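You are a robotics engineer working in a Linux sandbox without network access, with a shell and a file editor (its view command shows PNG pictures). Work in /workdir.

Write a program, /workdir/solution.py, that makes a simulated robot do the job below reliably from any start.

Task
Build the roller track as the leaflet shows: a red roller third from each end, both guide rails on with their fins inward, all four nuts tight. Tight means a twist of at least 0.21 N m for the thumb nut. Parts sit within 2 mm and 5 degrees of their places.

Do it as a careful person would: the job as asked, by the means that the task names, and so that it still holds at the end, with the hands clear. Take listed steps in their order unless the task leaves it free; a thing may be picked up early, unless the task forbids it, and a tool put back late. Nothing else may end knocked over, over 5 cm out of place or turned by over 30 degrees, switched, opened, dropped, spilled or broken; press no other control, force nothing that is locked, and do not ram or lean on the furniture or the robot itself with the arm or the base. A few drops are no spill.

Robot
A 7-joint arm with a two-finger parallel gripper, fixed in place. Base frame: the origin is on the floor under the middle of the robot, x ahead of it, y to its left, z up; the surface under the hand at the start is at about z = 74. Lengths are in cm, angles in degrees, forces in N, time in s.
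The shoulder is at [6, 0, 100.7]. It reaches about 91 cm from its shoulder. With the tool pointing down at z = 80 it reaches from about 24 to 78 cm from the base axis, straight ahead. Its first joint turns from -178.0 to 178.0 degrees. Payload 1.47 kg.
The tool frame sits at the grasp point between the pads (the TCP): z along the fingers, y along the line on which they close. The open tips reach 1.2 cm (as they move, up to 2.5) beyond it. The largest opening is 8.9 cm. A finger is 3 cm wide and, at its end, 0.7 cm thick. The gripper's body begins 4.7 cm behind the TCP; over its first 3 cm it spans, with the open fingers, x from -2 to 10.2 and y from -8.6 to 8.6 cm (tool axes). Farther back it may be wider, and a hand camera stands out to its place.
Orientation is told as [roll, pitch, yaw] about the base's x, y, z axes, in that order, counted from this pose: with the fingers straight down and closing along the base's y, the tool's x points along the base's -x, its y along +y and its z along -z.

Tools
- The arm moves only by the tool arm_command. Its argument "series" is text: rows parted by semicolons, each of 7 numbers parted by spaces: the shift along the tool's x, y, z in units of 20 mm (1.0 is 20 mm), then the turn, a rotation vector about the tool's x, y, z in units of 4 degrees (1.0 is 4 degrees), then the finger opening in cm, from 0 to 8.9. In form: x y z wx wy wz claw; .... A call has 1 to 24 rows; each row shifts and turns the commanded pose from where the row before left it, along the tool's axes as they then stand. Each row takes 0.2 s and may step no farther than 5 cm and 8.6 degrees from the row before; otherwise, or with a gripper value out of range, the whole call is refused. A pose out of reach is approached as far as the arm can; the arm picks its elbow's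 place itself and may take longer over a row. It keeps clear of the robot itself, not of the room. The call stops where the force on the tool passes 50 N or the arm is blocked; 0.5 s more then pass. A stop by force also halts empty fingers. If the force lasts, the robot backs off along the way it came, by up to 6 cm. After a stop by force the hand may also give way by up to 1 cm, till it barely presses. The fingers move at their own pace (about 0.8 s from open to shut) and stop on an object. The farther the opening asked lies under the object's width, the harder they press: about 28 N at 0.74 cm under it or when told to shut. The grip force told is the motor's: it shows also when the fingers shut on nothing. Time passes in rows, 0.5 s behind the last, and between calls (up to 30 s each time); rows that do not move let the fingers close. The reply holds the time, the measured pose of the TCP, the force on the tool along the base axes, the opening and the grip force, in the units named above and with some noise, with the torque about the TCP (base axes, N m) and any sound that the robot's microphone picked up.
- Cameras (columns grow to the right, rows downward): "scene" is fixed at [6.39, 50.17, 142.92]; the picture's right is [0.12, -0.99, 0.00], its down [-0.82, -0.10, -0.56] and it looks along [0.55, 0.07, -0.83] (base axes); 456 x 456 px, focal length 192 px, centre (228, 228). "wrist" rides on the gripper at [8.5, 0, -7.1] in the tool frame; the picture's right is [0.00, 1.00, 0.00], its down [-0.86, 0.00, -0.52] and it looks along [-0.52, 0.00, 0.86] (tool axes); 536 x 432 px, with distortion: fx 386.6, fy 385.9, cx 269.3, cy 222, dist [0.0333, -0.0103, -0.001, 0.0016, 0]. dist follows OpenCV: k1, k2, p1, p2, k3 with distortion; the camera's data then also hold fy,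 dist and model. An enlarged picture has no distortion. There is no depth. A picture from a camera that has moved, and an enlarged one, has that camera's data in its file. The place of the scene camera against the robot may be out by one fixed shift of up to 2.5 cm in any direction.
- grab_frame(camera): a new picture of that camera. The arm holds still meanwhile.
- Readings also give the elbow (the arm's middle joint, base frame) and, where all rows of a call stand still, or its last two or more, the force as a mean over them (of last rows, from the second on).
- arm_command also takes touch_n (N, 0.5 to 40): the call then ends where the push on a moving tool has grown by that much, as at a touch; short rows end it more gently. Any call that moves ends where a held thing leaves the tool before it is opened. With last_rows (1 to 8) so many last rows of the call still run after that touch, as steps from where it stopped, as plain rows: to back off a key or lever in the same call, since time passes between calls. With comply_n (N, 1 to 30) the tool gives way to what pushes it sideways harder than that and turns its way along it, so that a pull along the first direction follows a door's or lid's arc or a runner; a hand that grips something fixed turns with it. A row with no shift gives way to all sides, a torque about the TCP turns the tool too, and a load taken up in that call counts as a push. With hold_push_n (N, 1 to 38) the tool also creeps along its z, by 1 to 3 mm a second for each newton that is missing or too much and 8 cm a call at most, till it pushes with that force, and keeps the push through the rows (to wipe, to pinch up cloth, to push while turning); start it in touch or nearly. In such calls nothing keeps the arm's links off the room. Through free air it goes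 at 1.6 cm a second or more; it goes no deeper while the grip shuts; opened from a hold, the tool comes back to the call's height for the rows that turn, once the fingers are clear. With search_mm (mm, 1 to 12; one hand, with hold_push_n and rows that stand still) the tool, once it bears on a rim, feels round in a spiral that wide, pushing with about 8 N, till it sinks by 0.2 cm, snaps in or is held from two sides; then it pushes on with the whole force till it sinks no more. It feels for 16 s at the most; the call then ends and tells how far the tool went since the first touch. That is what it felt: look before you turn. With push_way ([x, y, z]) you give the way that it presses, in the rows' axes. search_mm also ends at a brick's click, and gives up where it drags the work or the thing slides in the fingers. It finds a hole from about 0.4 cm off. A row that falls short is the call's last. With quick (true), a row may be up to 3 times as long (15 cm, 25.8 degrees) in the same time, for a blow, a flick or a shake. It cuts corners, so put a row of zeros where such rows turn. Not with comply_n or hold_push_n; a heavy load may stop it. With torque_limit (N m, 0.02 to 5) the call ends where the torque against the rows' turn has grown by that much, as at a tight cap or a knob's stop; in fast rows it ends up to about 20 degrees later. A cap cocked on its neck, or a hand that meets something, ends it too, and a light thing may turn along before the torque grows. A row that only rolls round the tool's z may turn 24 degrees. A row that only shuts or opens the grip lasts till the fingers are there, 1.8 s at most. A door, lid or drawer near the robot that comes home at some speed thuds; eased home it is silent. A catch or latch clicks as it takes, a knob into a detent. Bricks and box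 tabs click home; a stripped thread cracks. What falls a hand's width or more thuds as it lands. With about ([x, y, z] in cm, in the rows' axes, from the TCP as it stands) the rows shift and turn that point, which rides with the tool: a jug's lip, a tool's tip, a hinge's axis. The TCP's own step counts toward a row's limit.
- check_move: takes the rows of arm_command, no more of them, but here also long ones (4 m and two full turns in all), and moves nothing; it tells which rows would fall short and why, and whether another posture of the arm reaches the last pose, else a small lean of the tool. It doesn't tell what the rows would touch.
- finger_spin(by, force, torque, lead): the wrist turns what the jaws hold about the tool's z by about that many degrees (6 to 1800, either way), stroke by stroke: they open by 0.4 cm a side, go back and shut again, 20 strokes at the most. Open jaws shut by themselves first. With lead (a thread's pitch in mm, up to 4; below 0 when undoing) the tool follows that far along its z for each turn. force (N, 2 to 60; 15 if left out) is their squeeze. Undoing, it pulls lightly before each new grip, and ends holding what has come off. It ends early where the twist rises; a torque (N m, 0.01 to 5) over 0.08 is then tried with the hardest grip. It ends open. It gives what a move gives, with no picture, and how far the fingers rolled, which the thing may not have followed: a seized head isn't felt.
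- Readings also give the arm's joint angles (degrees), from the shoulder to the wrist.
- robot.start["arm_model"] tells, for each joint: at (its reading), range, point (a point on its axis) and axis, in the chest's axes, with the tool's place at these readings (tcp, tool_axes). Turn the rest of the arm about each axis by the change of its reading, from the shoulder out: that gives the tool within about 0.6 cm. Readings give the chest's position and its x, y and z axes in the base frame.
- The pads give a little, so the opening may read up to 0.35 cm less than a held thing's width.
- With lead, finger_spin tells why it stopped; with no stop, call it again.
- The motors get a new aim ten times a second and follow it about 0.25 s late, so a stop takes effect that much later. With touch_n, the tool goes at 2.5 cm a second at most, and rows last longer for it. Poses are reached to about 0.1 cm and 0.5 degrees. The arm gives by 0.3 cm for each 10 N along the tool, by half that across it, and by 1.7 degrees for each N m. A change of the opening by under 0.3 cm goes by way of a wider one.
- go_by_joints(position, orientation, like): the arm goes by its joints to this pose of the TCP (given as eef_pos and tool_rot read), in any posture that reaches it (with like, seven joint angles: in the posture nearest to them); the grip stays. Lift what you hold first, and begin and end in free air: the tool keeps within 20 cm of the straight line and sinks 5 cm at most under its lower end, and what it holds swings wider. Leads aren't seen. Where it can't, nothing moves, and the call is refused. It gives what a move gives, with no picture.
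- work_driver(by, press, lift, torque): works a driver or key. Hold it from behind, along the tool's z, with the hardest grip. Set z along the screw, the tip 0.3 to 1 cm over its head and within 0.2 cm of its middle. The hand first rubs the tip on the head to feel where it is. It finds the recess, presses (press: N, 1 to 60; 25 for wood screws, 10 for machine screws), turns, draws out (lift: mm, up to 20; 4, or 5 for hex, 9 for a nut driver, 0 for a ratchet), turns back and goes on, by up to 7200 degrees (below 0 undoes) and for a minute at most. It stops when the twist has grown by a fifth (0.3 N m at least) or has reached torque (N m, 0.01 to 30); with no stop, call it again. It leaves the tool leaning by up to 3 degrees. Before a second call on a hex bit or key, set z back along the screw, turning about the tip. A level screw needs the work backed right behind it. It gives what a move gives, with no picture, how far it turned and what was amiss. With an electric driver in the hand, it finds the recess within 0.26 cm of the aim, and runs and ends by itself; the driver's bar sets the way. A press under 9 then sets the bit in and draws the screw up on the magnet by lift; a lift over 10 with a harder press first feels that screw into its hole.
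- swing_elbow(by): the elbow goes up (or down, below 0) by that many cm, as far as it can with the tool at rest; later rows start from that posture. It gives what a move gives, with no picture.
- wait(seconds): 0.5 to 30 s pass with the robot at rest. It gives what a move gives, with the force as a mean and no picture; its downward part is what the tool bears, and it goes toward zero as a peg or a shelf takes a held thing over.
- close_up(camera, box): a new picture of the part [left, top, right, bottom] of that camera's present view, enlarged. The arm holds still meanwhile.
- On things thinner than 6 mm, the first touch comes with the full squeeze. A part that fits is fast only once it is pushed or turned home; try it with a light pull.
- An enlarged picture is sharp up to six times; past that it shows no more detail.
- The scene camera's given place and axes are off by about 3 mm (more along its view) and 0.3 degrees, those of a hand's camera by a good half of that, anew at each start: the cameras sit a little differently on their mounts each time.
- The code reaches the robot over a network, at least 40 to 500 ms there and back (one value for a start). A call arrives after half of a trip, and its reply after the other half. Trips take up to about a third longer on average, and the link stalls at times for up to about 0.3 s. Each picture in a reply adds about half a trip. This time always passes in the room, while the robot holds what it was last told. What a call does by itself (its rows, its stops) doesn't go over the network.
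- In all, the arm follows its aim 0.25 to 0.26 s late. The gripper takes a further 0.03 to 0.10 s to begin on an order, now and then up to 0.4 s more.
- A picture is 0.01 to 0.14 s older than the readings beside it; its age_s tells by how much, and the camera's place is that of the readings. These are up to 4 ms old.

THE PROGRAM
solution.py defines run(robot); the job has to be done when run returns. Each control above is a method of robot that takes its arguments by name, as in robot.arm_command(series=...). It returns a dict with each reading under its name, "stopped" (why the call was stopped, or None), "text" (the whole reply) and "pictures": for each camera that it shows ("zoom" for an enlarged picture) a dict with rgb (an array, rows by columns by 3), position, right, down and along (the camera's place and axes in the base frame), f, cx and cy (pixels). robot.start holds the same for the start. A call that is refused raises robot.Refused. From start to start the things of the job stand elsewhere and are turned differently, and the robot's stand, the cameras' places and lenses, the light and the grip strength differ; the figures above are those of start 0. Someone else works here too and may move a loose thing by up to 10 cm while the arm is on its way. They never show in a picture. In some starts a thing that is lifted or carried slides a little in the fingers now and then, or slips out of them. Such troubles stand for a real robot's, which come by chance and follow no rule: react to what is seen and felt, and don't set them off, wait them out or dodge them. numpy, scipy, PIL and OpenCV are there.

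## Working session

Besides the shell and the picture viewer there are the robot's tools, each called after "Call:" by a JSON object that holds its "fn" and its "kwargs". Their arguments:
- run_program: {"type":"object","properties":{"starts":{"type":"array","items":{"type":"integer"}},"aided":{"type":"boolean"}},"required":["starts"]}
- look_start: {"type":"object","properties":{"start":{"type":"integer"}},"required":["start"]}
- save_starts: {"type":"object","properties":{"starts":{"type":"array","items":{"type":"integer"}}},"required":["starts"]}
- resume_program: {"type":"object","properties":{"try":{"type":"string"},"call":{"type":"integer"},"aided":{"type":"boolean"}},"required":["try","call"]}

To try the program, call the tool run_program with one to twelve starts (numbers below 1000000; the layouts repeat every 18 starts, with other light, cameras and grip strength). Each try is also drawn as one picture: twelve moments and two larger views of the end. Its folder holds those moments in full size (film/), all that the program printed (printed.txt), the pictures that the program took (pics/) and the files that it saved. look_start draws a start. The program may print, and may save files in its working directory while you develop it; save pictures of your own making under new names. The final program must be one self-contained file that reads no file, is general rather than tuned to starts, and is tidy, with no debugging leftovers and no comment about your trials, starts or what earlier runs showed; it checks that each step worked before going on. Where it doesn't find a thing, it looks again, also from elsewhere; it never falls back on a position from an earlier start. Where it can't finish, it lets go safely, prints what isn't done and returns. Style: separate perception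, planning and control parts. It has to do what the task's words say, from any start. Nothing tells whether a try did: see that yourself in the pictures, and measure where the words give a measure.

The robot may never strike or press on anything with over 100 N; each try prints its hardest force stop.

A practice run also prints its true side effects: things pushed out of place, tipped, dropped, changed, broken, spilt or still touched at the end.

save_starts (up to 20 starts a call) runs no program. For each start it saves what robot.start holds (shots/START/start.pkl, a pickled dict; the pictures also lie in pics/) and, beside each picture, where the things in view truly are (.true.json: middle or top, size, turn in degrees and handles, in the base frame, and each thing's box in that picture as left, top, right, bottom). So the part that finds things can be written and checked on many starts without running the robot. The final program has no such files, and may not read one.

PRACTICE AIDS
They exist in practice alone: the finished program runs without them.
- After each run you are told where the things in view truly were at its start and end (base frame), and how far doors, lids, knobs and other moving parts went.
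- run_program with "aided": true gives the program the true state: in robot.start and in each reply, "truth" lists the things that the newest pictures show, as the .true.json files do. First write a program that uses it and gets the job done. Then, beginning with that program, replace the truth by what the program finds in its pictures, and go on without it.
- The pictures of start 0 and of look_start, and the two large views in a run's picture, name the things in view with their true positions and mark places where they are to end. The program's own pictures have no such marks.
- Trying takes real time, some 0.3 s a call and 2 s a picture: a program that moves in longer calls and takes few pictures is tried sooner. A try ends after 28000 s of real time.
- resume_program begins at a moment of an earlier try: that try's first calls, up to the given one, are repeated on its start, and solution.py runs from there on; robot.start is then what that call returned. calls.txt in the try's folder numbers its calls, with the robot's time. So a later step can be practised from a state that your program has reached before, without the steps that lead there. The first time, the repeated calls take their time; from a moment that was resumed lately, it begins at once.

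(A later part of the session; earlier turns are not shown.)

```bash
cd /workdir/dev; cat src/p1_base.py src/p2_percep.py
```

```text
"""Builds the roller track: red rollers, black rollers, guide rails, thumb nuts.

Lengths are in cm, angles in degrees, forces in N.  A pose is a 4 x 4 matrix.
Every part has its own axes: x along its length, z up.
"""
import re
from collections import namedtuple
from functools import lru_cache
from itertools import chain, permutations, product

import cv2
import numpy as np
from scipy import fft
from scipy.spatial.transform import Rotation

# =============================================================================
# Dimensions
# =============================================================================

BENCH_Z = 74.0                     # first guess; measured along with the frame

# Frame: origin on the bench under its middle.
FRAME_HALF_LENGTH = 15.8
FRAME_TOP = 3.6
FRAME_FLOOR = 0.4
COMB_INNER, COMB_OUTER = 5.8, 6.5
WALL_INNER, WALL_OUTER = 6.75, 8.0
SLOT_PITCH = 2.6
SLOT_X = (np.arange(10) - 4.5) * SLOT_PITCH
SLOT_HALF_MOUTH = 0.64
RED_SLOTS = (2, 7)
SEAT_Z = 2.8                       # axis of a roller that lies in its slots
STUD_X, STUD_Y, STUD_TOP = 14.5, 7.3, 5.0

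# Roller: origin in its middle.
ROLLER_RADIUS = 0.7
ROLLER_HALF_BODY = 5.65
ROLLER_HALF_LENGTH = 6.45
ROLLER_CHAMFER = 0.15
PIN_RADIUS = 0.3
REST_Z = 1.6                       # axis of a roller that lies in a rest

# Rail: origin on the underside, midway between the holes; the fin is at +y.
RAIL_HALF_LENGTH = 15.8
RAIL_BACK, RAIL_FRONT = -0.9, 1.5
RAIL_THICKNESS = 0.45
RAIL_HOLE_RADIUS = 0.36
FIN_Y, FIN_THICKNESS = 1.1, 0.7
FIN_FACES = (FIN_Y - FIN_THICKNESS / 2, FIN_Y + FIN_THICKNESS / 2)
FIN_TOP = 2.3
FIN_HALF_FOOT, FIN_HALF_TOP = 11.45, 9.9

# Thumb nut: a knurled head on a collar; origin in the middle of the collar's underside.
NUT_RADIUS = 1.4
NUT_HEIGHT = 1.4
NUT_HOLE_RADIUS = 0.34
COLLAR_RADIUS, COLLAR_HEIGHT = 0.8, 0.52
NUT_HEAD = np.array([0, 0, (COLLAR_HEIGHT + NUT_HEIGHT) / 2])
THREAD_PITCH_MM = 1.0
ON_STUD = 0.66                     # how high above its place a nut is with the stud's tip in its hole

# Leaflet: a leaning board; origin in the middle of its foot, y towards its back.
LEAFLET_HALF_WIDTH, LEAFLET_HEIGHT, LEAFLET_LEAN = 21.0, 30.0, 27.0

# Hand.
OPEN = 8.9
FINGER_HALF_WIDTH = 1.5
FINGER_THICKNESS = 0.7
TIP = 2.5                          # how far nearly shut fingers reach past the TCP
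HAND_DOWN = np.diag([-1.0, 1.0, -1.0])


# =============================================================================
# Geometry
# =============================================================================

def pose(position=(0, 0, 0), rotation=np.eye(3)):
    matrix = np.eye(4)
    matrix[:3, :3], matrix[:3, 3] = rotation, position
    return matrix


def turn(axis, degrees):
    return Rotation.from_euler(axis, degrees, degrees=True).as_matrix()


def flat_pose(x, y, z, yaw):
    return pose((x, y, z), turn("z", yaw))


def small_pose(vector):
    """The pose of a shift (three numbers) and a rotation vector (three more)."""
    return pose(vector[:3], Rotation.from_rotvec(vector[3:], degrees=True).as_matrix())


def shifted(matrix, shift):
    """The pose moved along the base's axes."""
    return pose(shift) @ matrix


def raised(matrix, height):
    return shifted(matrix, (0, 0, height))


def swung(matrix, degrees):
    """The pose turned round the upright through its origin."""
    return pose(matrix[:3, 3], turn("z", degrees) @ matrix[:3, :3])


def apply(matrix, points):
    return np.asarray(points, float) @ matrix[:3, :3].T + matrix[:3, 3]


def inverse(matrix):
    return pose(-matrix[:3, :3].T @ matrix[:3, 3], matrix[:3, :3].T)


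def rotation_vector(rotation):
    return Rotation.from_matrix(rotation).as_rotvec(degrees=True)


def between(a, b, share):
    """The pose that lies that share of the way from a to b."""
    spin = share * rotation_vector(a[:3, :3].T @ b[:3, :3])
    return shifted(a @ small_pose(np.r_[0, 0, 0, spin]), share * (b[:3, 3] - a[:3, 3]))


def heading(vector):
    return np.degrees(np.arctan2(vector[1], vector[0]))


def wrap(degrees, period=360.0):
    return (degrees + period / 2) % period - period / 2


def spacing(a, b):
    """The level distance between two poses."""
    return np.linalg.norm(a[:2, 3] - b[:2, 3])


def box(xs, ys, zs):
    return np.array([(x, y, z) for x in xs for y in ys for z in zs], float)


def ring(radius, count=48):
    angles = np.arange(count) * 2 * np.pi / count
    return radius * np.c_[np.cos(angles), np.sin(angles)]


def turned(profile, axis):
    """Points on a solid of revolution, given (place along the axis, radius) pairs."""
    return np.vstack([np.insert(ring(radius, 32), axis, place, axis=1) for place, radius in profile])


def tilt(matrix):
    """How far the pose's z axis is from upright."""
    return np.degrees(np.arccos(np.clip(matrix[2, 2], -1, 1)))


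class Block:
    """A placed box, grown all round by `rounding`."""

    def __init__(self, placement, xs, ys, zs, rounding=0.0):
        self.low, self.high = np.sort([xs, ys, zs], axis=1).T
        self.local, self.rounding = inverse(placement), rounding
        self.heights = apply(placement, box(xs, ys, zs))[:, 2]

    def distance(self, points):
        local = apply(self.local, points)
        beyond = np.maximum(self.low - local, local - self.high)
        return np.linalg.norm(np.maximum(beyond, 0), axis=-1) + np.minimum(beyond.max(axis=-1), 0) - self.rounding

    def top_near(self, points, margin):
        """The block's top for points that lie within the margin of it as seen from above, and 0 for the rest."""
        levels = np.linspace(self.heights.min(), self.heights.max(), 3)
        near = np.min([self.distance(points * (1, 1, 0) + (0, 0, z)) for z in levels], axis=0) < margin
        return near * (self.heights.max() + self.rounding)

    def hides(self, points, eye):
        local = apply(self.local, points)
        way = apply(self.local, eye) - local + 1e-9
        first, last = (self.low - local) / way, (self.high - local) / way
        return np.minimum(first, last).max(axis=-1).clip(0.005) < np.maximum(first, last).min(axis=-1).clip(None, 1)


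PADS = pose((0, 0, TIP - 0.6))      # where the fingers bear on what they hold, in the tool's axes


def tip_reach(gap):
    """How far the fingertips reach past the TCP at this opening."""
    return np.interp(gap, [0, 3.6, 5.0, 7.0, OPEN], [TIP, TIP - 0.03, 2.3, 1.85, 1.23])


def finger_solids(gap):
    """Convex pieces that enclose both fingers, in the tool's axes."""
    tip, solids = tip_reach(gap), []
    for side in (-1, 1):
        face = side * gap / 2
        solids += [box((-FINGER_HALF_WIDTH, FINGER_HALF_WIDTH), (face, face + side * FINGER_THICKNESS), (tip, tip - 3.9)),
                   box((-0.9, 0.9), (face + side * 0.3, face + side * 1.4), (tip - 1.3, tip - 4.5)),
                   box((-1.2, 1.2), (face + side * 0.3, face + side * 2.0), (tip - 3.4, tip - 5.5))]
    return solids


# =============================================================================
# Perception
# =============================================================================

def camera_pose(picture):
    left, _, right = np.linalg.svd(np.array([picture["right"], picture["down"], picture["along"]], float).T)
    return pose(picture["position"], left @ right)


class View:
    """A picture of the hand camera, with the camera's pose and the hand's state."""

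    def __init__(self, picture, camera, tool, gap):
        self.rgb = picture["rgb"].astype(np.float32)
        self.height, self.width = self.rgb.shape[:2]
        self.focal = np.array([picture["f"], picture.get("fy", picture["f"])], float)
        self.centre = np.array([picture["cx"], picture["cy"]], float)
        self.distortion = np.array(picture.get("dist", np.zeros(5)), float)
        self.camera, self.tool = camera, tool
        self.screens = []
        self.fingers = self.mask([apply(tool, solid) for solid in finger_solids(gap)], 4)
        self.light = np.percentile(self.rgb[self.fingers == 0, 1], 70)

    def mask(self, solids, margin):
        """The pixels that these convex solids cover, and a margin round them."""
        mask = np.zeros((self.height, self.width), np.uint8)
        for solid in solids:
            cv2.fillConvexPoly(mask, cv2.convexHull(np.int32(np.round(self.project(solid)))), 1)
        return cv2.dilate(mask, np.ones((2 * margin + 1, 2 * margin + 1), np.uint8))

    def project(self, points, camera=None):
        local = apply(inverse(self.camera if camera is None else camera), points)
        depth = np.maximum(local[..., 2], 0.5)
        x, y = local[..., 0] / depth, local[..., 1] / depth
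        k1, k2, p1, p2, k3 = self.distortion
        r2 = np.minimum(x * x + y * y, 2.0)
        gain = 1 + r2 * (k1 + r2 * (k2 + r2 * k3))
        bent = np.stack([x * gain + 2 * p1 * x * y + p2 * (r2 + 2 * x * x),
                         y * gain + 2 * p2 * x * y + p1 * (r2 + 2 * y * y)], axis=-1)
        return bent * self.focal + self.centre

    def sample(self, image, pixels):
        """The image's values at a two-dimensional array of pixel positions."""
        return cv2.remap(image, np.float32(pixels), None, cv2.INTER_LINEAR, borderValue=0)

    def sees(self, pixels):
        pixels = np.asarray(pixels)
        u, v = np.round(pixels[..., 0]).astype(int), np.round(pixels[..., 1]).astype(int)
        inside = (u >= 1) & (u < self.width - 1) & (v >= 1) & (v < self.height - 1)
        return inside & (self.fingers[np.where(inside, v, 0), np.where(inside, u, 0)] == 0)

    def shows(self, points):
        """Which points are in the picture, with neither a finger nor one of the screens in front."""
        shown = self.sees(self.project(points))
        for screen in self.screens:
            shown &= ~screen.hides(points, self.camera[:3, 3])
        return shown

    def values(self, image, points):
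        return self.sample(image, self.project(points)[None])[0]

    def eye(self, placement):
        """Where the camera is, in the axes of a placed model."""
        return apply(inverse(placement), self.camera[:3, 3])

    def brightness(self):
        return np.log(self.rgb.mean(axis=2) + 12)

    def darkness(self):
        return self.rgb[..., 1] / -self.light

    def redness(self):
        """High on red things, also where they lie in a shadow."""
        return (0.5 * self.rgb[..., 0] - 1.5 * self.rgb[..., 1]) / self.light

    def colour(self, points):
        """Whether what is shown at these points is "red", "black" or neither."""
        points = points[self.shows(points)]
        if not len(points):
            return None
        red, green, _ = self.values(self.rgb, points).T
        if np.median((red + 12) / (green + 12)) > 1.5:
            return "red"
        return "black" if np.percentile(green, 75) < 0.6 * self.light else None

    def yellowness(self):
        return (self.rgb[..., :2].min(axis=2) - self.rgb[..., 2]) / (self.rgb.max(axis=2) + 40)

    def tint(self):
        """How much more red than green there is, in light and shadow alike."""
        smooth = np.log(cv2.GaussianBlur(self.rgb, (0, 0), 2.0) + 12)
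        return smooth[..., 0] - smooth[..., 1]

    def whiteness(self):
        """High on what is paler than the bench, and level on all else."""
        palest = np.log(self.rgb.min(axis=2) + 12)
        return np.maximum(palest, np.percentile(palest[self.fingers == 0], 40))


class Plan:
    """A level grid in the base frame, on which views are redrawn as seen from above."""

    def __init__(self, low, high, z, cell):
        self.low, self.z, self.cell = np.array(low, float), z, cell
        xs, ys = (np.arange(a, b, cell) for a, b in zip(low, high))
        self.points = np.stack([*np.meshgrid(xs, ys), np.full((len(ys), len(xs)), z)], axis=-1)

    @classmethod
    def under(cls, views, z, cell, limit=60.0):
        """The grid that covers what these views show at height z."""
        corners = []
        for view in views:
            pixels = np.array([(u, v) for u in (0, view.width) for v in (0, view.height)])
            rays = np.c_[(pixels - view.centre) / view.focal, np.ones(4)] @ view.camera[:3, :3].T
            run = (view.camera[2, 3] - z) / np.maximum(-rays[:, 2:], 0.05) * rays[:, :2]
            corners += list(view.camera[:2, 3] + np.clip(run, -limit, limit))
        return cls(np.min(corners, axis=0), np.max(corners, axis=0), z, cell)

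    def redraw(self, view, image):
        """The image on the grid, and where the view shows the grid."""
        pixels = view.project(self.points)
        return view.sample(image, pixels), view.sees(pixels)

    def place(self, column, row):
        return self.low + self.cell * np.array([column, row])


# ---- Fitting models to edges -------------------------------------------------

Edges = namedtuple("Edges", "points tangents inward")
Edges.__doc__ = "Points on a model's edges, the edges' directions, and directions towards their marked side."


class Fit(namedtuple("Fit", "values found support")):
    """Fitted values, how many edge points were found, and their share of those expected."""

    def merit(self):
        return self.support * np.sqrt(self.found)


def polygon_edges(polygons, step=0.25):
    """Edge points round level polygons whose corners run anticlockwise."""
    points, tangents = [], []
    for polygon in polygons:
        for a, b in zip(polygon, np.roll(polygon, -1, axis=0)):
            length = np.linalg.norm(b - a)
            count = max(1, round(length / step))
            shares = (np.arange(count) + 1) / (count + 1)
            points += list(a + shares[:, None] * (b - a))
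            tangents += [(b - a) / length] * count
    tangents = np.array(tangents)
    return Edges(np.array(points), tangents, np.cross((0, 0, 1), tangents))


def rectangle(x0, x1, y0, y1, z):
    (x0, x1), (y0, y1) = sorted((x0, x1)), sorted((y0, y1))
    return np.array([(x0, y0, z), (x1, y0, z), (x1, y1, z), (x0, y1, z)], float)


def find_edges(view, image, edges, placement, camera, reach, least, alike=None):
    """Searches across the projected edges for steps at which the image rises towards the marked side.

    Returns the points found, their pixels, the edges' normals there, their weights, and how many could be expected:
    those in view, but for some that border on another thing like it, as alike(points, values beside them) tells.
    """
    pixels, ahead, aside = (view.project(apply(placement, edges.points + 0.01 * way), camera)
                            for way in (0, edges.tangents, edges.inward))
    along = (ahead - pixels) / np.maximum(np.linalg.norm(ahead - pixels, axis=1, keepdims=True), 1e-9)
    normals = along[:, ::-1] * (-1, 1)
    normals *= np.sign(np.sum(normals * (aside - pixels), axis=1, keepdims=True))
    shown = view.shows(apply(placement, edges.points)) & view.sees(pixels + 3 * normals) & view.sees(pixels - 3 * normals)
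    points, pixels, along, normals = edges.points[shown], pixels[shown], along[shown], normals[shown]
    if not len(points):
        return points, pixels, normals, np.zeros(0), 0
    offsets = np.arange(-reach - 3, reach + 3.01, 0.5)
    line = pixels[:, None] + offsets[None, :, None] * normals[:, None]
    profile = np.mean([view.sample(image, line + k * along[:, None]) for k in (-1, 0, 1)], axis=0)
    taps = np.arange(-3, 3.01, 0.5)
    kernel = taps * np.exp(-taps ** 2 / 1.6)
    rise = cv2.filter2D(profile, -1, np.float32(2 * kernel / np.abs(kernel).sum())[None])
    peaks = (rise >= np.roll(rise, 1, axis=1)) & (rise > np.roll(rise, -1, axis=1))
    usable = peaks & (np.abs(offsets) <= reach) & view.sees(line - 2 * normals[:, None]) \
        & view.sees(line + 2 * normals[:, None])
    merit = np.where(usable, rise * np.exp(-(offsets / reach) ** 2), 0)
    rows, best = np.arange(len(points)), np.clip(merit.argmax(axis=1), 1, len(offsets) - 2)
    before, top, after = (rise[rows, best + k] for k in (-1, 0, 1))
    offset = offsets[best] + 0.25 * (before - after) / np.minimum(before - 2 * top + after, -1e-9)
    found = (merit.max(axis=1) > 0) & (top > least)
    weights = np.sqrt(np.minimum(top[found] / (4 * least), 1))
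    expected = len(points)
    if alike is not None:
        beside = view.sample(image, pixels[:, None] - [[2], [5], [9]] * normals[:, None])
        expected = max(np.sum(found | ~alike(points, beside)), 0.62 * expected)
    return points[found], (pixels + offset[:, None] * normals)[found], normals[found], weights, expected


def fit_edges(views, images, model, locate, spread, reaches, least, slack=1.2, alike=None):
    """Fits a model to the edges in several views.

    model(view, placement) gives the model's Edges, and locate(values, view) its placement and the camera's pose.
    The values start at zero and are expected within `spread`; `reaches` are the search widths in pixels, by round.
    An edge must rise by `least`, and counts as found within `slack` pixels.
    """
    spread = np.array(spread, float)
    values = np.zeros(len(spread))
    for reach in np.maximum(reaches, slack + 0.3):
        matches = []
        for view, image in zip(views, images):
            placement, camera = locate(values, view)
            matches.append(find_edges(view, image, model(view, placement), placement, camera, reach, least, alike))

        def misses(trial):
            result = []
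            for view, (points, pixels, normals, weights, _) in zip(views, matches):
                placement, camera = locate(trial, view)
                result.append(weights * np.sum((view.project(apply(placement, points), camera) - pixels) * normals, 1))
            return np.concatenate(result)

        scale = max(slack / 2.4, reach / 5)
        for _ in range(6):
            miss = misses(values)
            slopes = np.array([(misses(values + 1e-3 * unit) - miss) / 1e-3 for unit in np.eye(len(values))]).T
            trust = 1 / (1 + (miss / scale) ** 2) / scale ** 2
            values = values - np.linalg.solve(slopes.T @ (trust[:, None] * slopes) + np.diag(spread ** -2.0),
                                              slopes.T @ (trust * miss) + values / spread ** 2)
    found = np.sum(np.abs(misses(values)) < slack)
    return Fit(values, found, found / max(sum(match[4] for match in matches), 20))


# ---- The frame ---------------------------------------------------------------

def frame_tops():
    """The walls' and the teeth's top faces."""
    ends = np.r_[-FRAME_HALF_LENGTH, np.c_[SLOT_X - SLOT_HALF_MOUTH, SLOT_X + SLOT_HALF_MOUTH].ravel(),
                 FRAME_HALF_LENGTH].reshape(-1, 2)
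    faces = []
    for side in (-1, 1):
        faces.append(rectangle(-FRAME_HALF_LENGTH, FRAME_HALF_LENGTH, side * WALL_INNER, side * WALL_OUTER, FRAME_TOP))
        faces += [rectangle(a, b, side * COMB_INNER, side * COMB_OUTER, FRAME_TOP) for a, b in ends]
    return faces


FRAME_EDGES = polygon_edges(frame_tops())


def frame_candidates(views, count=4):
    """Poses at which the frame's outline best matches the edges seen at the height of its top."""
    plan = Plan.under(views, BENCH_Z + FRAME_TOP, 0.2)
    total, seen = 0, 0
    for view in views:
        image, shown = plan.redraw(view, view.brightness())
        shown = cv2.erode(np.uint8(shown), np.ones((5, 5), np.uint8))
        slope = cv2.Sobel(image, -1, 1, 0) + 1j * cv2.Sobel(image, -1, 0, 1)
        total, seen = total + shown * slope / (np.abs(slope) + 0.25), seen + shown
    field = fft.fft2(np.complex64(total / np.maximum(seen, 1)), [fft.next_fast_len(n + 90) for n in seen.shape])
    edges, matches = FRAME_EDGES, []
    weights = np.where(np.abs(edges.tangents[:, 1]) > 0.5, 3.0, 1.0)
    for yaw in np.arange(0, 180, 1.5):
        rotation = turn("z", yaw)
        cells = np.round(edges.points @ rotation.T / plan.cell).astype(int)
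        inward = edges.inward @ rotation.T
        pattern = np.zeros(field.shape, np.complex64)
        np.add.at(pattern, (cells[:, 1], cells[:, 0]), weights * (inward[:, 0] + 1j * inward[:, 1]))
        score = fft.ifft2(field * np.conj(fft.fft2(pattern))).real
        row, column = np.unravel_index(score.argmax(), score.shape)
        matches.append((score[row, column], flat_pose(*plan.place(column, row), BENCH_Z, yaw)))
    return [match[1] for match in sorted(matches, key=lambda match: -match[0])[:count]]


def fit_frame(views, frame, reaches, correction=np.eye(4), mount_spread=1e-4):
    """Refines the frame's pose and, with views from several sides, the correction of the camera's mount."""
    def locate(values, view):
        return frame @ flat_pose(*values[:4]), view.camera @ correction @ small_pose(values[4:])

    fit = fit_edges(views, [view.brightness() for view in views], lambda view, placement: FRAME_EDGES, locate,
                    [1, 1, 0.3, 3] + [mount_spread] * 6, reaches, 0.03)
    return locate(fit.values, views[0])[0], correction @ small_pose(fit.values[4:]), fit


def measure_frame(views, rough):
    """The frame's pose and the mount's correction that suit all the views best, with their fit.

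    The frame has many parallel edges, which a near view can mistake, so the views are taken in from the farthest on.
    """
    views = sorted(views, key=lambda view: -np.linalg.norm(view.eye(rough)))

    def refine(shift):
        frame, correction = rough, pose(shift)
        for count in range(1, len(views) + 1):
            frame, correction, _ = fit_frame(views[:count], frame, (6, 3, 1.5), correction, 0.25 if count > 1 else 1e-4)
        return fit_frame(views, frame, (2, 1.5), correction, 0.25)

    return max(map(refine, [(0, 0, 0), *box(*[(-0.3, 0.3)] * 3)]), key=lambda result: result[2].support)


def find_frame(view):
    """The frame's pose, with its y axis away from the robot, if the view shows enough of it."""
    frame, _, fit = max((fit_frame([view], guess, (4, 2, 1.5)) for guess in frame_candidates([view])),
                        key=lambda result: result[2].support)
    if fit.support < 0.8 or view.shows(apply(frame, FRAME_EDGES.points)).mean() < 0.4:
        return None
    return frame if frame[:2, 1] @ frame[:2, 3] > 0 else frame @ flat_pose(0, 0, 0, 180)
```

```bash
cd /workdir/dev; sed -n 1,340p src/p2b_parts.py
```

```text
# ---- The loose things --------------------------------------------------------

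def outline(solids, covers, view, placement):
    """The edges of the outline that placed convex solids show to a camera above them, but for what `covers` hide."""
    def flatten(points):
        rays = apply(placement, points) - view.camera[:3, 3]
        return np.float32(100 * rays[:, :2] / np.maximum(-rays[:, 2:], 0.5))

    step = 0.007 * max(view.camera[2, 3] - placement[2, 3], 8)
    hulls = [solid[cv2.convexHull(flatten(solid), returnPoints=False).ravel()] for solid in solids + covers]
    pieces = []
    for hull in hulls[:len(solids)]:
        sides = np.roll(hull, -1, axis=0) - hull
        lengths = np.linalg.norm(sides, axis=1)
        ends = np.cumsum(lengths)
        runs = np.arange(step / 2, ends[-1], step)
        index = np.searchsorted(ends, runs)
        tangents = sides[index] / lengths[index, None]
        points = hull[index] + tangents * (runs - ends[index] + lengths[index])[:, None]
        bare = np.ones(len(points), bool)
        for other in (flatten(other) for other in hulls if other is not hull):
            bare &= [cv2.pointPolygonTest(other, tuple(map(float, spot)), True) < 0.02 for spot in flatten(points)]
        pieces.append((points[bare], tangents[bare], hull.mean(axis=0) - points[bare]))
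    return Edges(*map(np.vstack, zip(*pieces)))


class Kind:
    """What a kind of thing looks like.

    `image` is high on it, by `contrast` at least.  The search looks for a rectangle of `half_size` round `centre`,
    with the thing's origin `rest_z` above the bench.  `solids` give its outline, of which the share `clarity` must
    show, and `ends` are the points that tell how far it is from a place.  The fingers close on it across `width`,
    round `core`, along the axes marked in `pinched`, even if they stop `shortfall` too high; `play` is how far it
    may then be off along and about the tool's axes.  It is carried with `headroom` under it, and let go with
    `leeway` on each side.  `upsets` are the ways it may lie after a fall; on the frame it then rests at `perch_z`.
    """
    covers = upsets = []
    flanks = (-1, 1)
    turns = slides = (0,)
    rest_z, perch_z, clarity = 0.0, FRAME_TOP, 0.7
    core = (0, 0, 0)
    colour = body = alike = None

    def edges(self, view, placement):
        return outline(self.solids, self.covers, view, placement)

    def axes(self, placement):
        """The axes along and about which `spread` counts."""
        return placement

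    def centred(self, point, rotation=np.eye(3)):
        """The pose that has the thing's centre at the point."""
        return pose(point - rotation @ self.centre, rotation)

    def underside(self, placement):
        return apply(placement, np.vstack(self.solids))[:, 2].min()

    def resting(self, spot, rotation):
        """The pose that has the thing's centre over the spot, and its underside level with it."""
        placement = self.centred(spot, rotation)
        return raised(placement, spot[2] - self.underside(placement))

    def coloured(self, view, placement):
        return self.colour is None or view.colour(apply(placement, self.body)) == self.colour

    def genuine(self, view, placement):
        """Whether the details are right, where an outline has been found."""
        return True


class Roller(Kind):
    contrast = 0.14
    half_size, centre, rest_z, yaws = (ROLLER_HALF_BODY, ROLLER_RADIUS), (0, 0, 0), REST_Z, range(0, 180, 5)
    spread = (1, 1, 1.0, 0, 6, 5)
    ends = box((-ROLLER_HALF_BODY, ROLLER_HALF_BODY), (0,), (0,))
    width, pinched, play = 2 * ROLLER_RADIUS, (0, 1, 1), (0.5, 0.05, 0.3, 0, 4, 0.3)
    viewing_distance, shortfall, headroom, leeway = 26, 0.45, 1.3, 0.25
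    covers = [turned([(end * ROLLER_HALF_BODY, PIN_RADIUS + 0.08), (end * ROLLER_HALF_LENGTH, PIN_RADIUS + 0.08)], 0)
              for end in (-1, 1)]
    body = box(np.linspace(-5, 5, 21), (-0.3, 0, 0.3), (0,))

    def __init__(self, colour):
        self.name, self.colour = f"{colour} roller", colour
        self.image = View.redness if colour == "red" else View.darkness
        radius = ROLLER_RADIUS - (0.022 if colour == "red" else 0.006)     # a glossy rim mirrors what lies round it
        self.solids = [turned([(end * (ROLLER_HALF_BODY - inset), radius - ROLLER_CHAMFER + inset)
                               for end in (-1, 1) for inset in (0, ROLLER_CHAMFER)], 0)]

    def genuine(self, view, placement):
        """The body must end in paler pins."""
        image, steps = self.image(view), []
        for end in (-1, 1):
            body, pin = (apply(placement, box(end * np.array(xs), (-0.15, 0, 0.15), (z,)))
                         for xs, z in (((4.6, 5.0), 0.4), ((6.0, 6.15, 6.3), 0.25)))
            if view.shows(pin).all():
                steps.append(np.median(view.values(image, body)) - np.percentile(view.values(image, pin), 30))
        return bool(steps) and min(steps) > 0.06 and max(steps) > self.contrast

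    def blocks(self, placement):
        return [Block(placement, (-5.75, 5.75), (0, 0), (0, 0), ROLLER_RADIUS)]


class Rail(Kind):
    name = "rail"
    image, contrast = staticmethod(View.yellowness), 0.16
    half_size, centre, yaws = (RAIL_HALF_LENGTH, 1.2), (0, 0.3, RAIL_THICKNESS), range(0, 360, 3)
    flanks = (-1,)
    clarity = 0.58                 # it may lie in a heap with the other one
    turns, slides = (0, 180), (0, -1.3, 1.3)
    upsets = [turn("xyz", (roll, pitch, yaw)) for yaw in turns for roll, pitch in ((131.7, 0), (-90, 0), (0, 7), (0, -7))]
    spread = (1, 1, 1.5, 3, 3, 3)
    ends = box((-STUD_X, STUD_X), (0, RAIL_FRONT), (0,))
    width, core, pinched, play = FIN_THICKNESS, (0, FIN_Y, 0), (0, 1, 0), (0.5, 0.05, 0.3, 0, 3, 0.1)
    viewing_distance, shortfall, headroom, leeway = 36, 0.5, 2.0, 0.4
    solids = [box((-RAIL_HALF_LENGTH, RAIL_HALF_LENGTH), (RAIL_BACK, RAIL_FRONT), (0, RAIL_THICKNESS)),
              np.vstack([box((-half, half), FIN_FACES, (z,))
                         for half, z in ((FIN_HALF_FOOT, RAIL_THICKNESS), (FIN_HALF_TOP, FIN_TOP))])]

    def edges(self, view, placement):
        pieces, outward = [super().edges(view, placement)], np.c_[ring(1, 24), np.zeros(24)]
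        for x in (-STUD_X, STUD_X):
            rim, eye = (x, 0, 0) + RAIL_HOLE_RADIUS * outward, view.eye(placement) - (x, 0, 0)
            rim[:, 2] = np.where(eye[2] * (outward @ eye) > 0, RAIL_THICKNESS, 0)
            pieces.append((rim, np.cross((0, 0, 1), outward), outward))
        return Edges(*map(np.vstack, zip(*pieces)))

    def alike(self, points, beside):
        """Which edge points have the other rail beside them; the ends and the holes must show all the same."""
        return (beside.min(axis=1) > 2 * self.contrast) & (np.abs(points[:, 0]) < STUD_X - 0.5)

    def blocks(self, placement):
        return [Block(placement, (-RAIL_HALF_LENGTH, RAIL_HALF_LENGTH), (RAIL_BACK, RAIL_FRONT), (0, RAIL_THICKNESS)),
                Block(placement, (-FIN_HALF_FOOT, FIN_HALF_FOOT), FIN_FACES, (0, FIN_TOP))]


class FallenRail(Rail):
    """A rail that is held by its plate, as its fin cannot be reached."""
    width, core, pinched = RAIL_THICKNESS, (0, 0, RAIL_THICKNESS / 2), (0, 0, 1)
    leeway = 0.3


class Nut(Kind):
    name = "nut"
    image, contrast = staticmethod(View.darkness), 0.14
    half_size, centre, yaws = (NUT_RADIUS, NUT_RADIUS), NUT_HEAD, (0,)
    perch_z = FRAME_TOP + RAIL_THICKNESS / 2
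    spread = (1, 1, 1.0, 15, 15, 15)
    ends = box((0,), (0,), (0, NUT_HEIGHT))
    width, core, pinched, play = 2 * NUT_RADIUS, NUT_HEAD, (1, 1, 0), (0.5, 0.06, 0, 0, 0, 0)
    viewing_distance, shortfall, headroom, leeway = 24, 0.25, 0.9, 0.4
    solids = [turned([(COLLAR_HEIGHT, NUT_RADIUS - 0.05), (NUT_HEIGHT - 0.1, NUT_RADIUS - 0.03),
                      (NUT_HEIGHT, NUT_RADIUS - 0.1)], 2),
              turned([(0, COLLAR_RADIUS), (COLLAR_HEIGHT, COLLAR_RADIUS)], 2)]
    colour, body = "black", turned([(NUT_HEAD[2], 0.85)], 2)
    upsets = [turn("z", yaw) @ turn("y", 90) for yaw in range(0, 360, 45)]

    def axes(self, placement):
        return pose(apply(placement, NUT_HEAD))

    def face(self, view, placement):
        """The height of the face that looks at the camera, or None if the nut is seen from its side."""
        eye = view.eye(placement)
        return None if abs(eye[2]) < 0.55 * np.linalg.norm(eye) else NUT_HEIGHT * (eye[2] > 0)

    def edges(self, view, placement):
        pieces, face = [super().edges(view, placement)], self.face(view, placement)
        if face is not None and np.linalg.norm(view.eye(placement)) < 20:
            outward = np.c_[ring(1, 24), np.zeros(24)]
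            pieces.append(((0, 0, face) + NUT_HOLE_RADIUS * outward, np.cross((0, 0, 1), outward), -outward))
        return Edges(*map(np.vstack, zip(*pieces)))

    def hole(self, view, placement):
        """How much darker the picture is where the hole should be than round it."""
        face = self.face(view, placement)
        if face is None:
            return 0.0
        rim, middle = (view.values(view.brightness(), apply(placement, turned([(face, r) for r in radii], 2)))
                       for radii in ((0.5, 0.6), (0.1, 0.2, 0.27)))
        return rim.mean() - middle.mean()

    def genuine(self, view, placement):
        """The nut must be in full view, and a face that is near enough to tell must have a hole in it."""
        face = self.face(view, placement)
        if not view.shows(apply(placement, self.body)).all():
            return False
        if face is None or np.linalg.norm(view.eye(placement)) > 32:
            return True
        rim, middle = (view.values(view.brightness(), apply(placement, turned([(face, r) for r in radii], 2)))
                       for radii in ((0.65,), (0.1, 0.25, 0.4)))
        return np.abs(middle - np.median(rim)).max() > 0.12

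    def blocks(self, placement):
        return [Block(placement, (-0.6, 0.6), (-0.6, 0.6), (0.65, 0.65), 0.75)]


class Leaflet(Kind):
    name = "leaflet"
    image, contrast = staticmethod(View.whiteness), 0.06
    half_size, centre, yaws = (LEAFLET_HALF_WIDTH, 0.7), (0, 0.7, 0), range(0, 360, 3)
    flanks = (-1,)
    spread = (3, 1, 0, 2, 0, 3)
    leaning = pose(rotation=turn("x", -LEAFLET_LEAN))
    solids = [apply(leaning, box((-LEAFLET_HALF_WIDTH, LEAFLET_HALF_WIDTH), (0, 0.1), (0, LEAFLET_HEIGHT)))]

    def edges(self, view, placement):
        face = rectangle(-LEAFLET_HALF_WIDTH, LEAFLET_HALF_WIDTH, 0.2, LEAFLET_HEIGHT, 0)
        return Edges(*(vectors @ turn("x", 90 - LEAFLET_LEAN).T for vectors in polygon_edges([face])))

    def blocks(self, placement):
        width = (-LEAFLET_HALF_WIDTH, LEAFLET_HALF_WIDTH)
        return [Block(placement @ self.leaning, width, (0, 1), (0, LEAFLET_HEIGHT)),
                Block(placement, width, (6, 20), (0, 11))]


RED_ROLLER, BLACK_ROLLER = Roller("red"), Roller("black")
RAIL, FALLEN_RAIL, NUT, LEAFLET = Rail(), FallenRail(), Nut(), Leaflet()
ROLLERS = (RED_ROLLER, BLACK_ROLLER)

Part = namedtuple("Part", "kind pose sureness")
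Part.__doc__ = "A part where it was last seen, with the share of its outline that showed sharply."
Place = namedtuple("Place", "kind pose name")
Place.__doc__ = "Where a part is to go."


LEVEL = (1, 1, 0, 0, 0, 1)         # the freedom of a thing that stays level


def search(kind, view, bench):
    """Rough poses at which a patch of the kind's size stands out from what lies beside it."""
    plan = Plan.under([view], bench + kind.rest_z + kind.centre[2], 0.2)
    image, shown = plan.redraw(view, kind.image(view))
    image[~shown] = np.median(image[shown])
    length, width = kind.half_size
    ticks = np.arange(-int(length / plan.cell) - 8, int(length / plan.cell) + 9) * plan.cell
    grid, scores = np.stack(np.meshgrid(ticks, ticks), axis=-1), []
    for yaw in kind.yaws:
        along, across = np.moveaxis(grid @ turn("z", yaw)[:2, :2], -1, 0)
        beyond = np.maximum(np.abs(along) - length, np.abs(across) - width)
        inner, flanks = beyond < -0.15, [(beyond > 0.1) & (beyond < 0.8) & (side * across > 0) for side in kind.flanks]
        scores.append(np.min([cv2.filter2D(image, -1, np.float32(inner / inner.sum() - flank / flank.sum()))
                              for flank in flanks], axis=0))
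    scores, poses = np.array(scores) * shown, []
    while scores.max() > kind.contrast and len(poses) < 24:
        choice, row, column = np.unravel_index(scores.argmax(), scores.shape)
        poses.append(flat_pose(*plan.place(column, row), plan.z, kind.yaws[choice]))
        local = np.abs(apply(inverse(poses[-1]), plan.points))
        near = (local[..., 0] < 1.6 * length) & (local[..., 1] < width + 0.9)
        for index in np.flatnonzero(np.abs(wrap(np.subtract(kind.yaws, kind.yaws[choice]), 180)) < 200 / length):
            scores[index][near] = 0
    return poses


def fit_part(kind, views, guesses, spread=None, reaches=(12, 6, 3, 1.5), axes=None):
    """Refines the best of several guesses at a pose, which may be off by `spread` along and about `axes` or its own."""
    images = [kind.image(view) for view in views]
    spread = np.maximum(kind.spread if spread is None else spread, 1e-4)
    slack = 1.0 + 0.04 * views[-1].focal[0] / np.linalg.norm(views[-1].eye(guesses[0])[1:])

    def refine(guess):
        pivot = kind.axes(guess) if axes is None else axes
        local = inverse(pivot) @ guess
        fit = fit_edges(views, images, kind.edges, lambda values, view: (pivot @ small_pose(values) @ local, view.camera),
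                        spread, reaches, kind.contrast / 4, slack, kind.alike)
        return pivot @ small_pose(fit.values) @ local, fit

    return max(map(refine, guesses), key=lambda result: result[1].merit())


def sharpest_fit(kind, views, guesses, spread):
    """As fit_part, for a thing so small that the edges of shadows may pass for its own."""
    return max((fit_part(kind, views, [guess], spread) for guess in guesses),
               key=lambda result: result[1].merit() * (0.5 + sharpness(kind, views[-1], result[0])))


def refit(part, views, bench, guesses=()):
    """The part's pose by several views, and whether it lies plainly: level and upright, on the bench or in its rest.

    With more than two views, all the ways that it may lie are tried.
    """
    kind, guesses = part.kind, [part.pose, *guesses]
    if kind is NUT:
        return refit_nut(part, views, bench)
    placement, fit = fit_part(kind, views, guesses)
    if kind is RAIL and len(views) > 2 and fit.support < 0.95:
        placement, fit = refit_rail((placement, fit), views, bench)
    level = kind.centred(np.r_[apply(placement, kind.centre)[:2], bench + kind.rest_z + kind.centre[2]],
                         turn("z", heading(placement[:3, 0])))
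    REC.note('refit', placement[:3, 3], 'tilt', tilt(placement), 'dev', deviation(kind, level, placement), 'sup', fit.support)  #DEV
    if deviation(kind, level, placement) > 0.35 or fit.support < 0.7:
        return placement, False
    return fit_part(kind, views, [level], np.multiply(kind.spread, LEVEL), (6, 3, 1.5))[0], True


def refit_rail(first, views, bench):
    """Tries the rail rolled all the way round from a first fit; as some outlines are much alike, upright is favoured."""
    middle, yaw, results = apply(first[0], RAIL.centre), heading(first[0][:3, 0]), [first]
    for swing, roll in product(RAIL.turns, range(0, 360, 30)):
        guess = RAIL.centred(middle, turn("xz", (roll, yaw + swing)))
        results.append(fit_part(RAIL, views, [guess], (2, 2, 2, 10, 8, 3), (30, 15, 6, 3, 1.5)))
    REC.note('rolls', [(round(tilt(p)), round(RAIL.underside(p) - bench, 1), round(f.support, 2), round(f.merit(), 1)) for p, f in sorted(results, key=lambda r: -r[1].merit())[:6]])  #DEV

    def merit(result):
        placement, fit = result
        return RAIL.underside(placement) > bench - 0.6, fit.merit() * max(1, 1.2 - tilt(placement) / 150)

    return max(results, key=merit)


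def refit_nut(part, views, bench):
    """Tells which way up a nut lies by its outline, its hole and its height; a slant takes more than two views."""
    middle, flat = apply(part.pose, NUT_HEAD), [np.eye(3), turn("y", 180)]
    results = [fit_part(NUT, views, [NUT.centred(middle, rotation)], (1, 1, 1, 0, 0, 0)) for rotation in flat]
    if len(views) > 2:
        results += [fit_part(NUT, views, [NUT.centred(middle, rotation)]) for rotation in flat + NUT.upsets]

    def merit(result):
        placement, fit = result
        height = NUT.underside(placement) - bench
        return (fit.support + 0.15 * np.mean([NUT.hole(view, placement) for view in views[-3:]])
                + 0.04 * (abs(height) < 0.22) + 0.03 * (tilt(placement) % 180 < 0.1) - 0.3 * max(0, -0.15 - height))

    placement, fit = max(results, key=merit)
    REC.note('refit', placement[:3, 3], 'nut', [(round(tilt(p)), round(NUT.underside(p) - bench, 2), round(f.support, 2), round(merit((p, f)), 2)) for p, f in sorted(results, key=merit)[::-1][:4]])  #DEV
    steady = 90 * round(tilt(placement) / 90)
    if abs(tilt(placement) - steady) > 12:
        return placement, False
    middle, rotation = apply(placement, NUT_HEAD), turn("z", heading(placement[:3, 2]) * (steady == 90)) @ turn("y", steady)
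    on_bench = abs(NUT.underside(NUT.centred(middle, rotation)) - bench) < 0.25
    level = NUT.resting(np.r_[middle[:2], bench], rotation) if on_bench else NUT.centred(middle, rotation)
    placement = fit_part(NUT, views, [level], (1, 1, not on_bench, 0, 0, 8 * (steady == 90)), (6, 3, 1.5))[0]
    return placement, on_bench and steady == 0 and fit.support > 0.8


def still_there(part, view):
    return fit_part(part.kind, [view], [part.pose], np.multiply(part.kind.spread, 0.05), (3, 1.5))[1].support > 0.6


def squared_up(kind, held):
```

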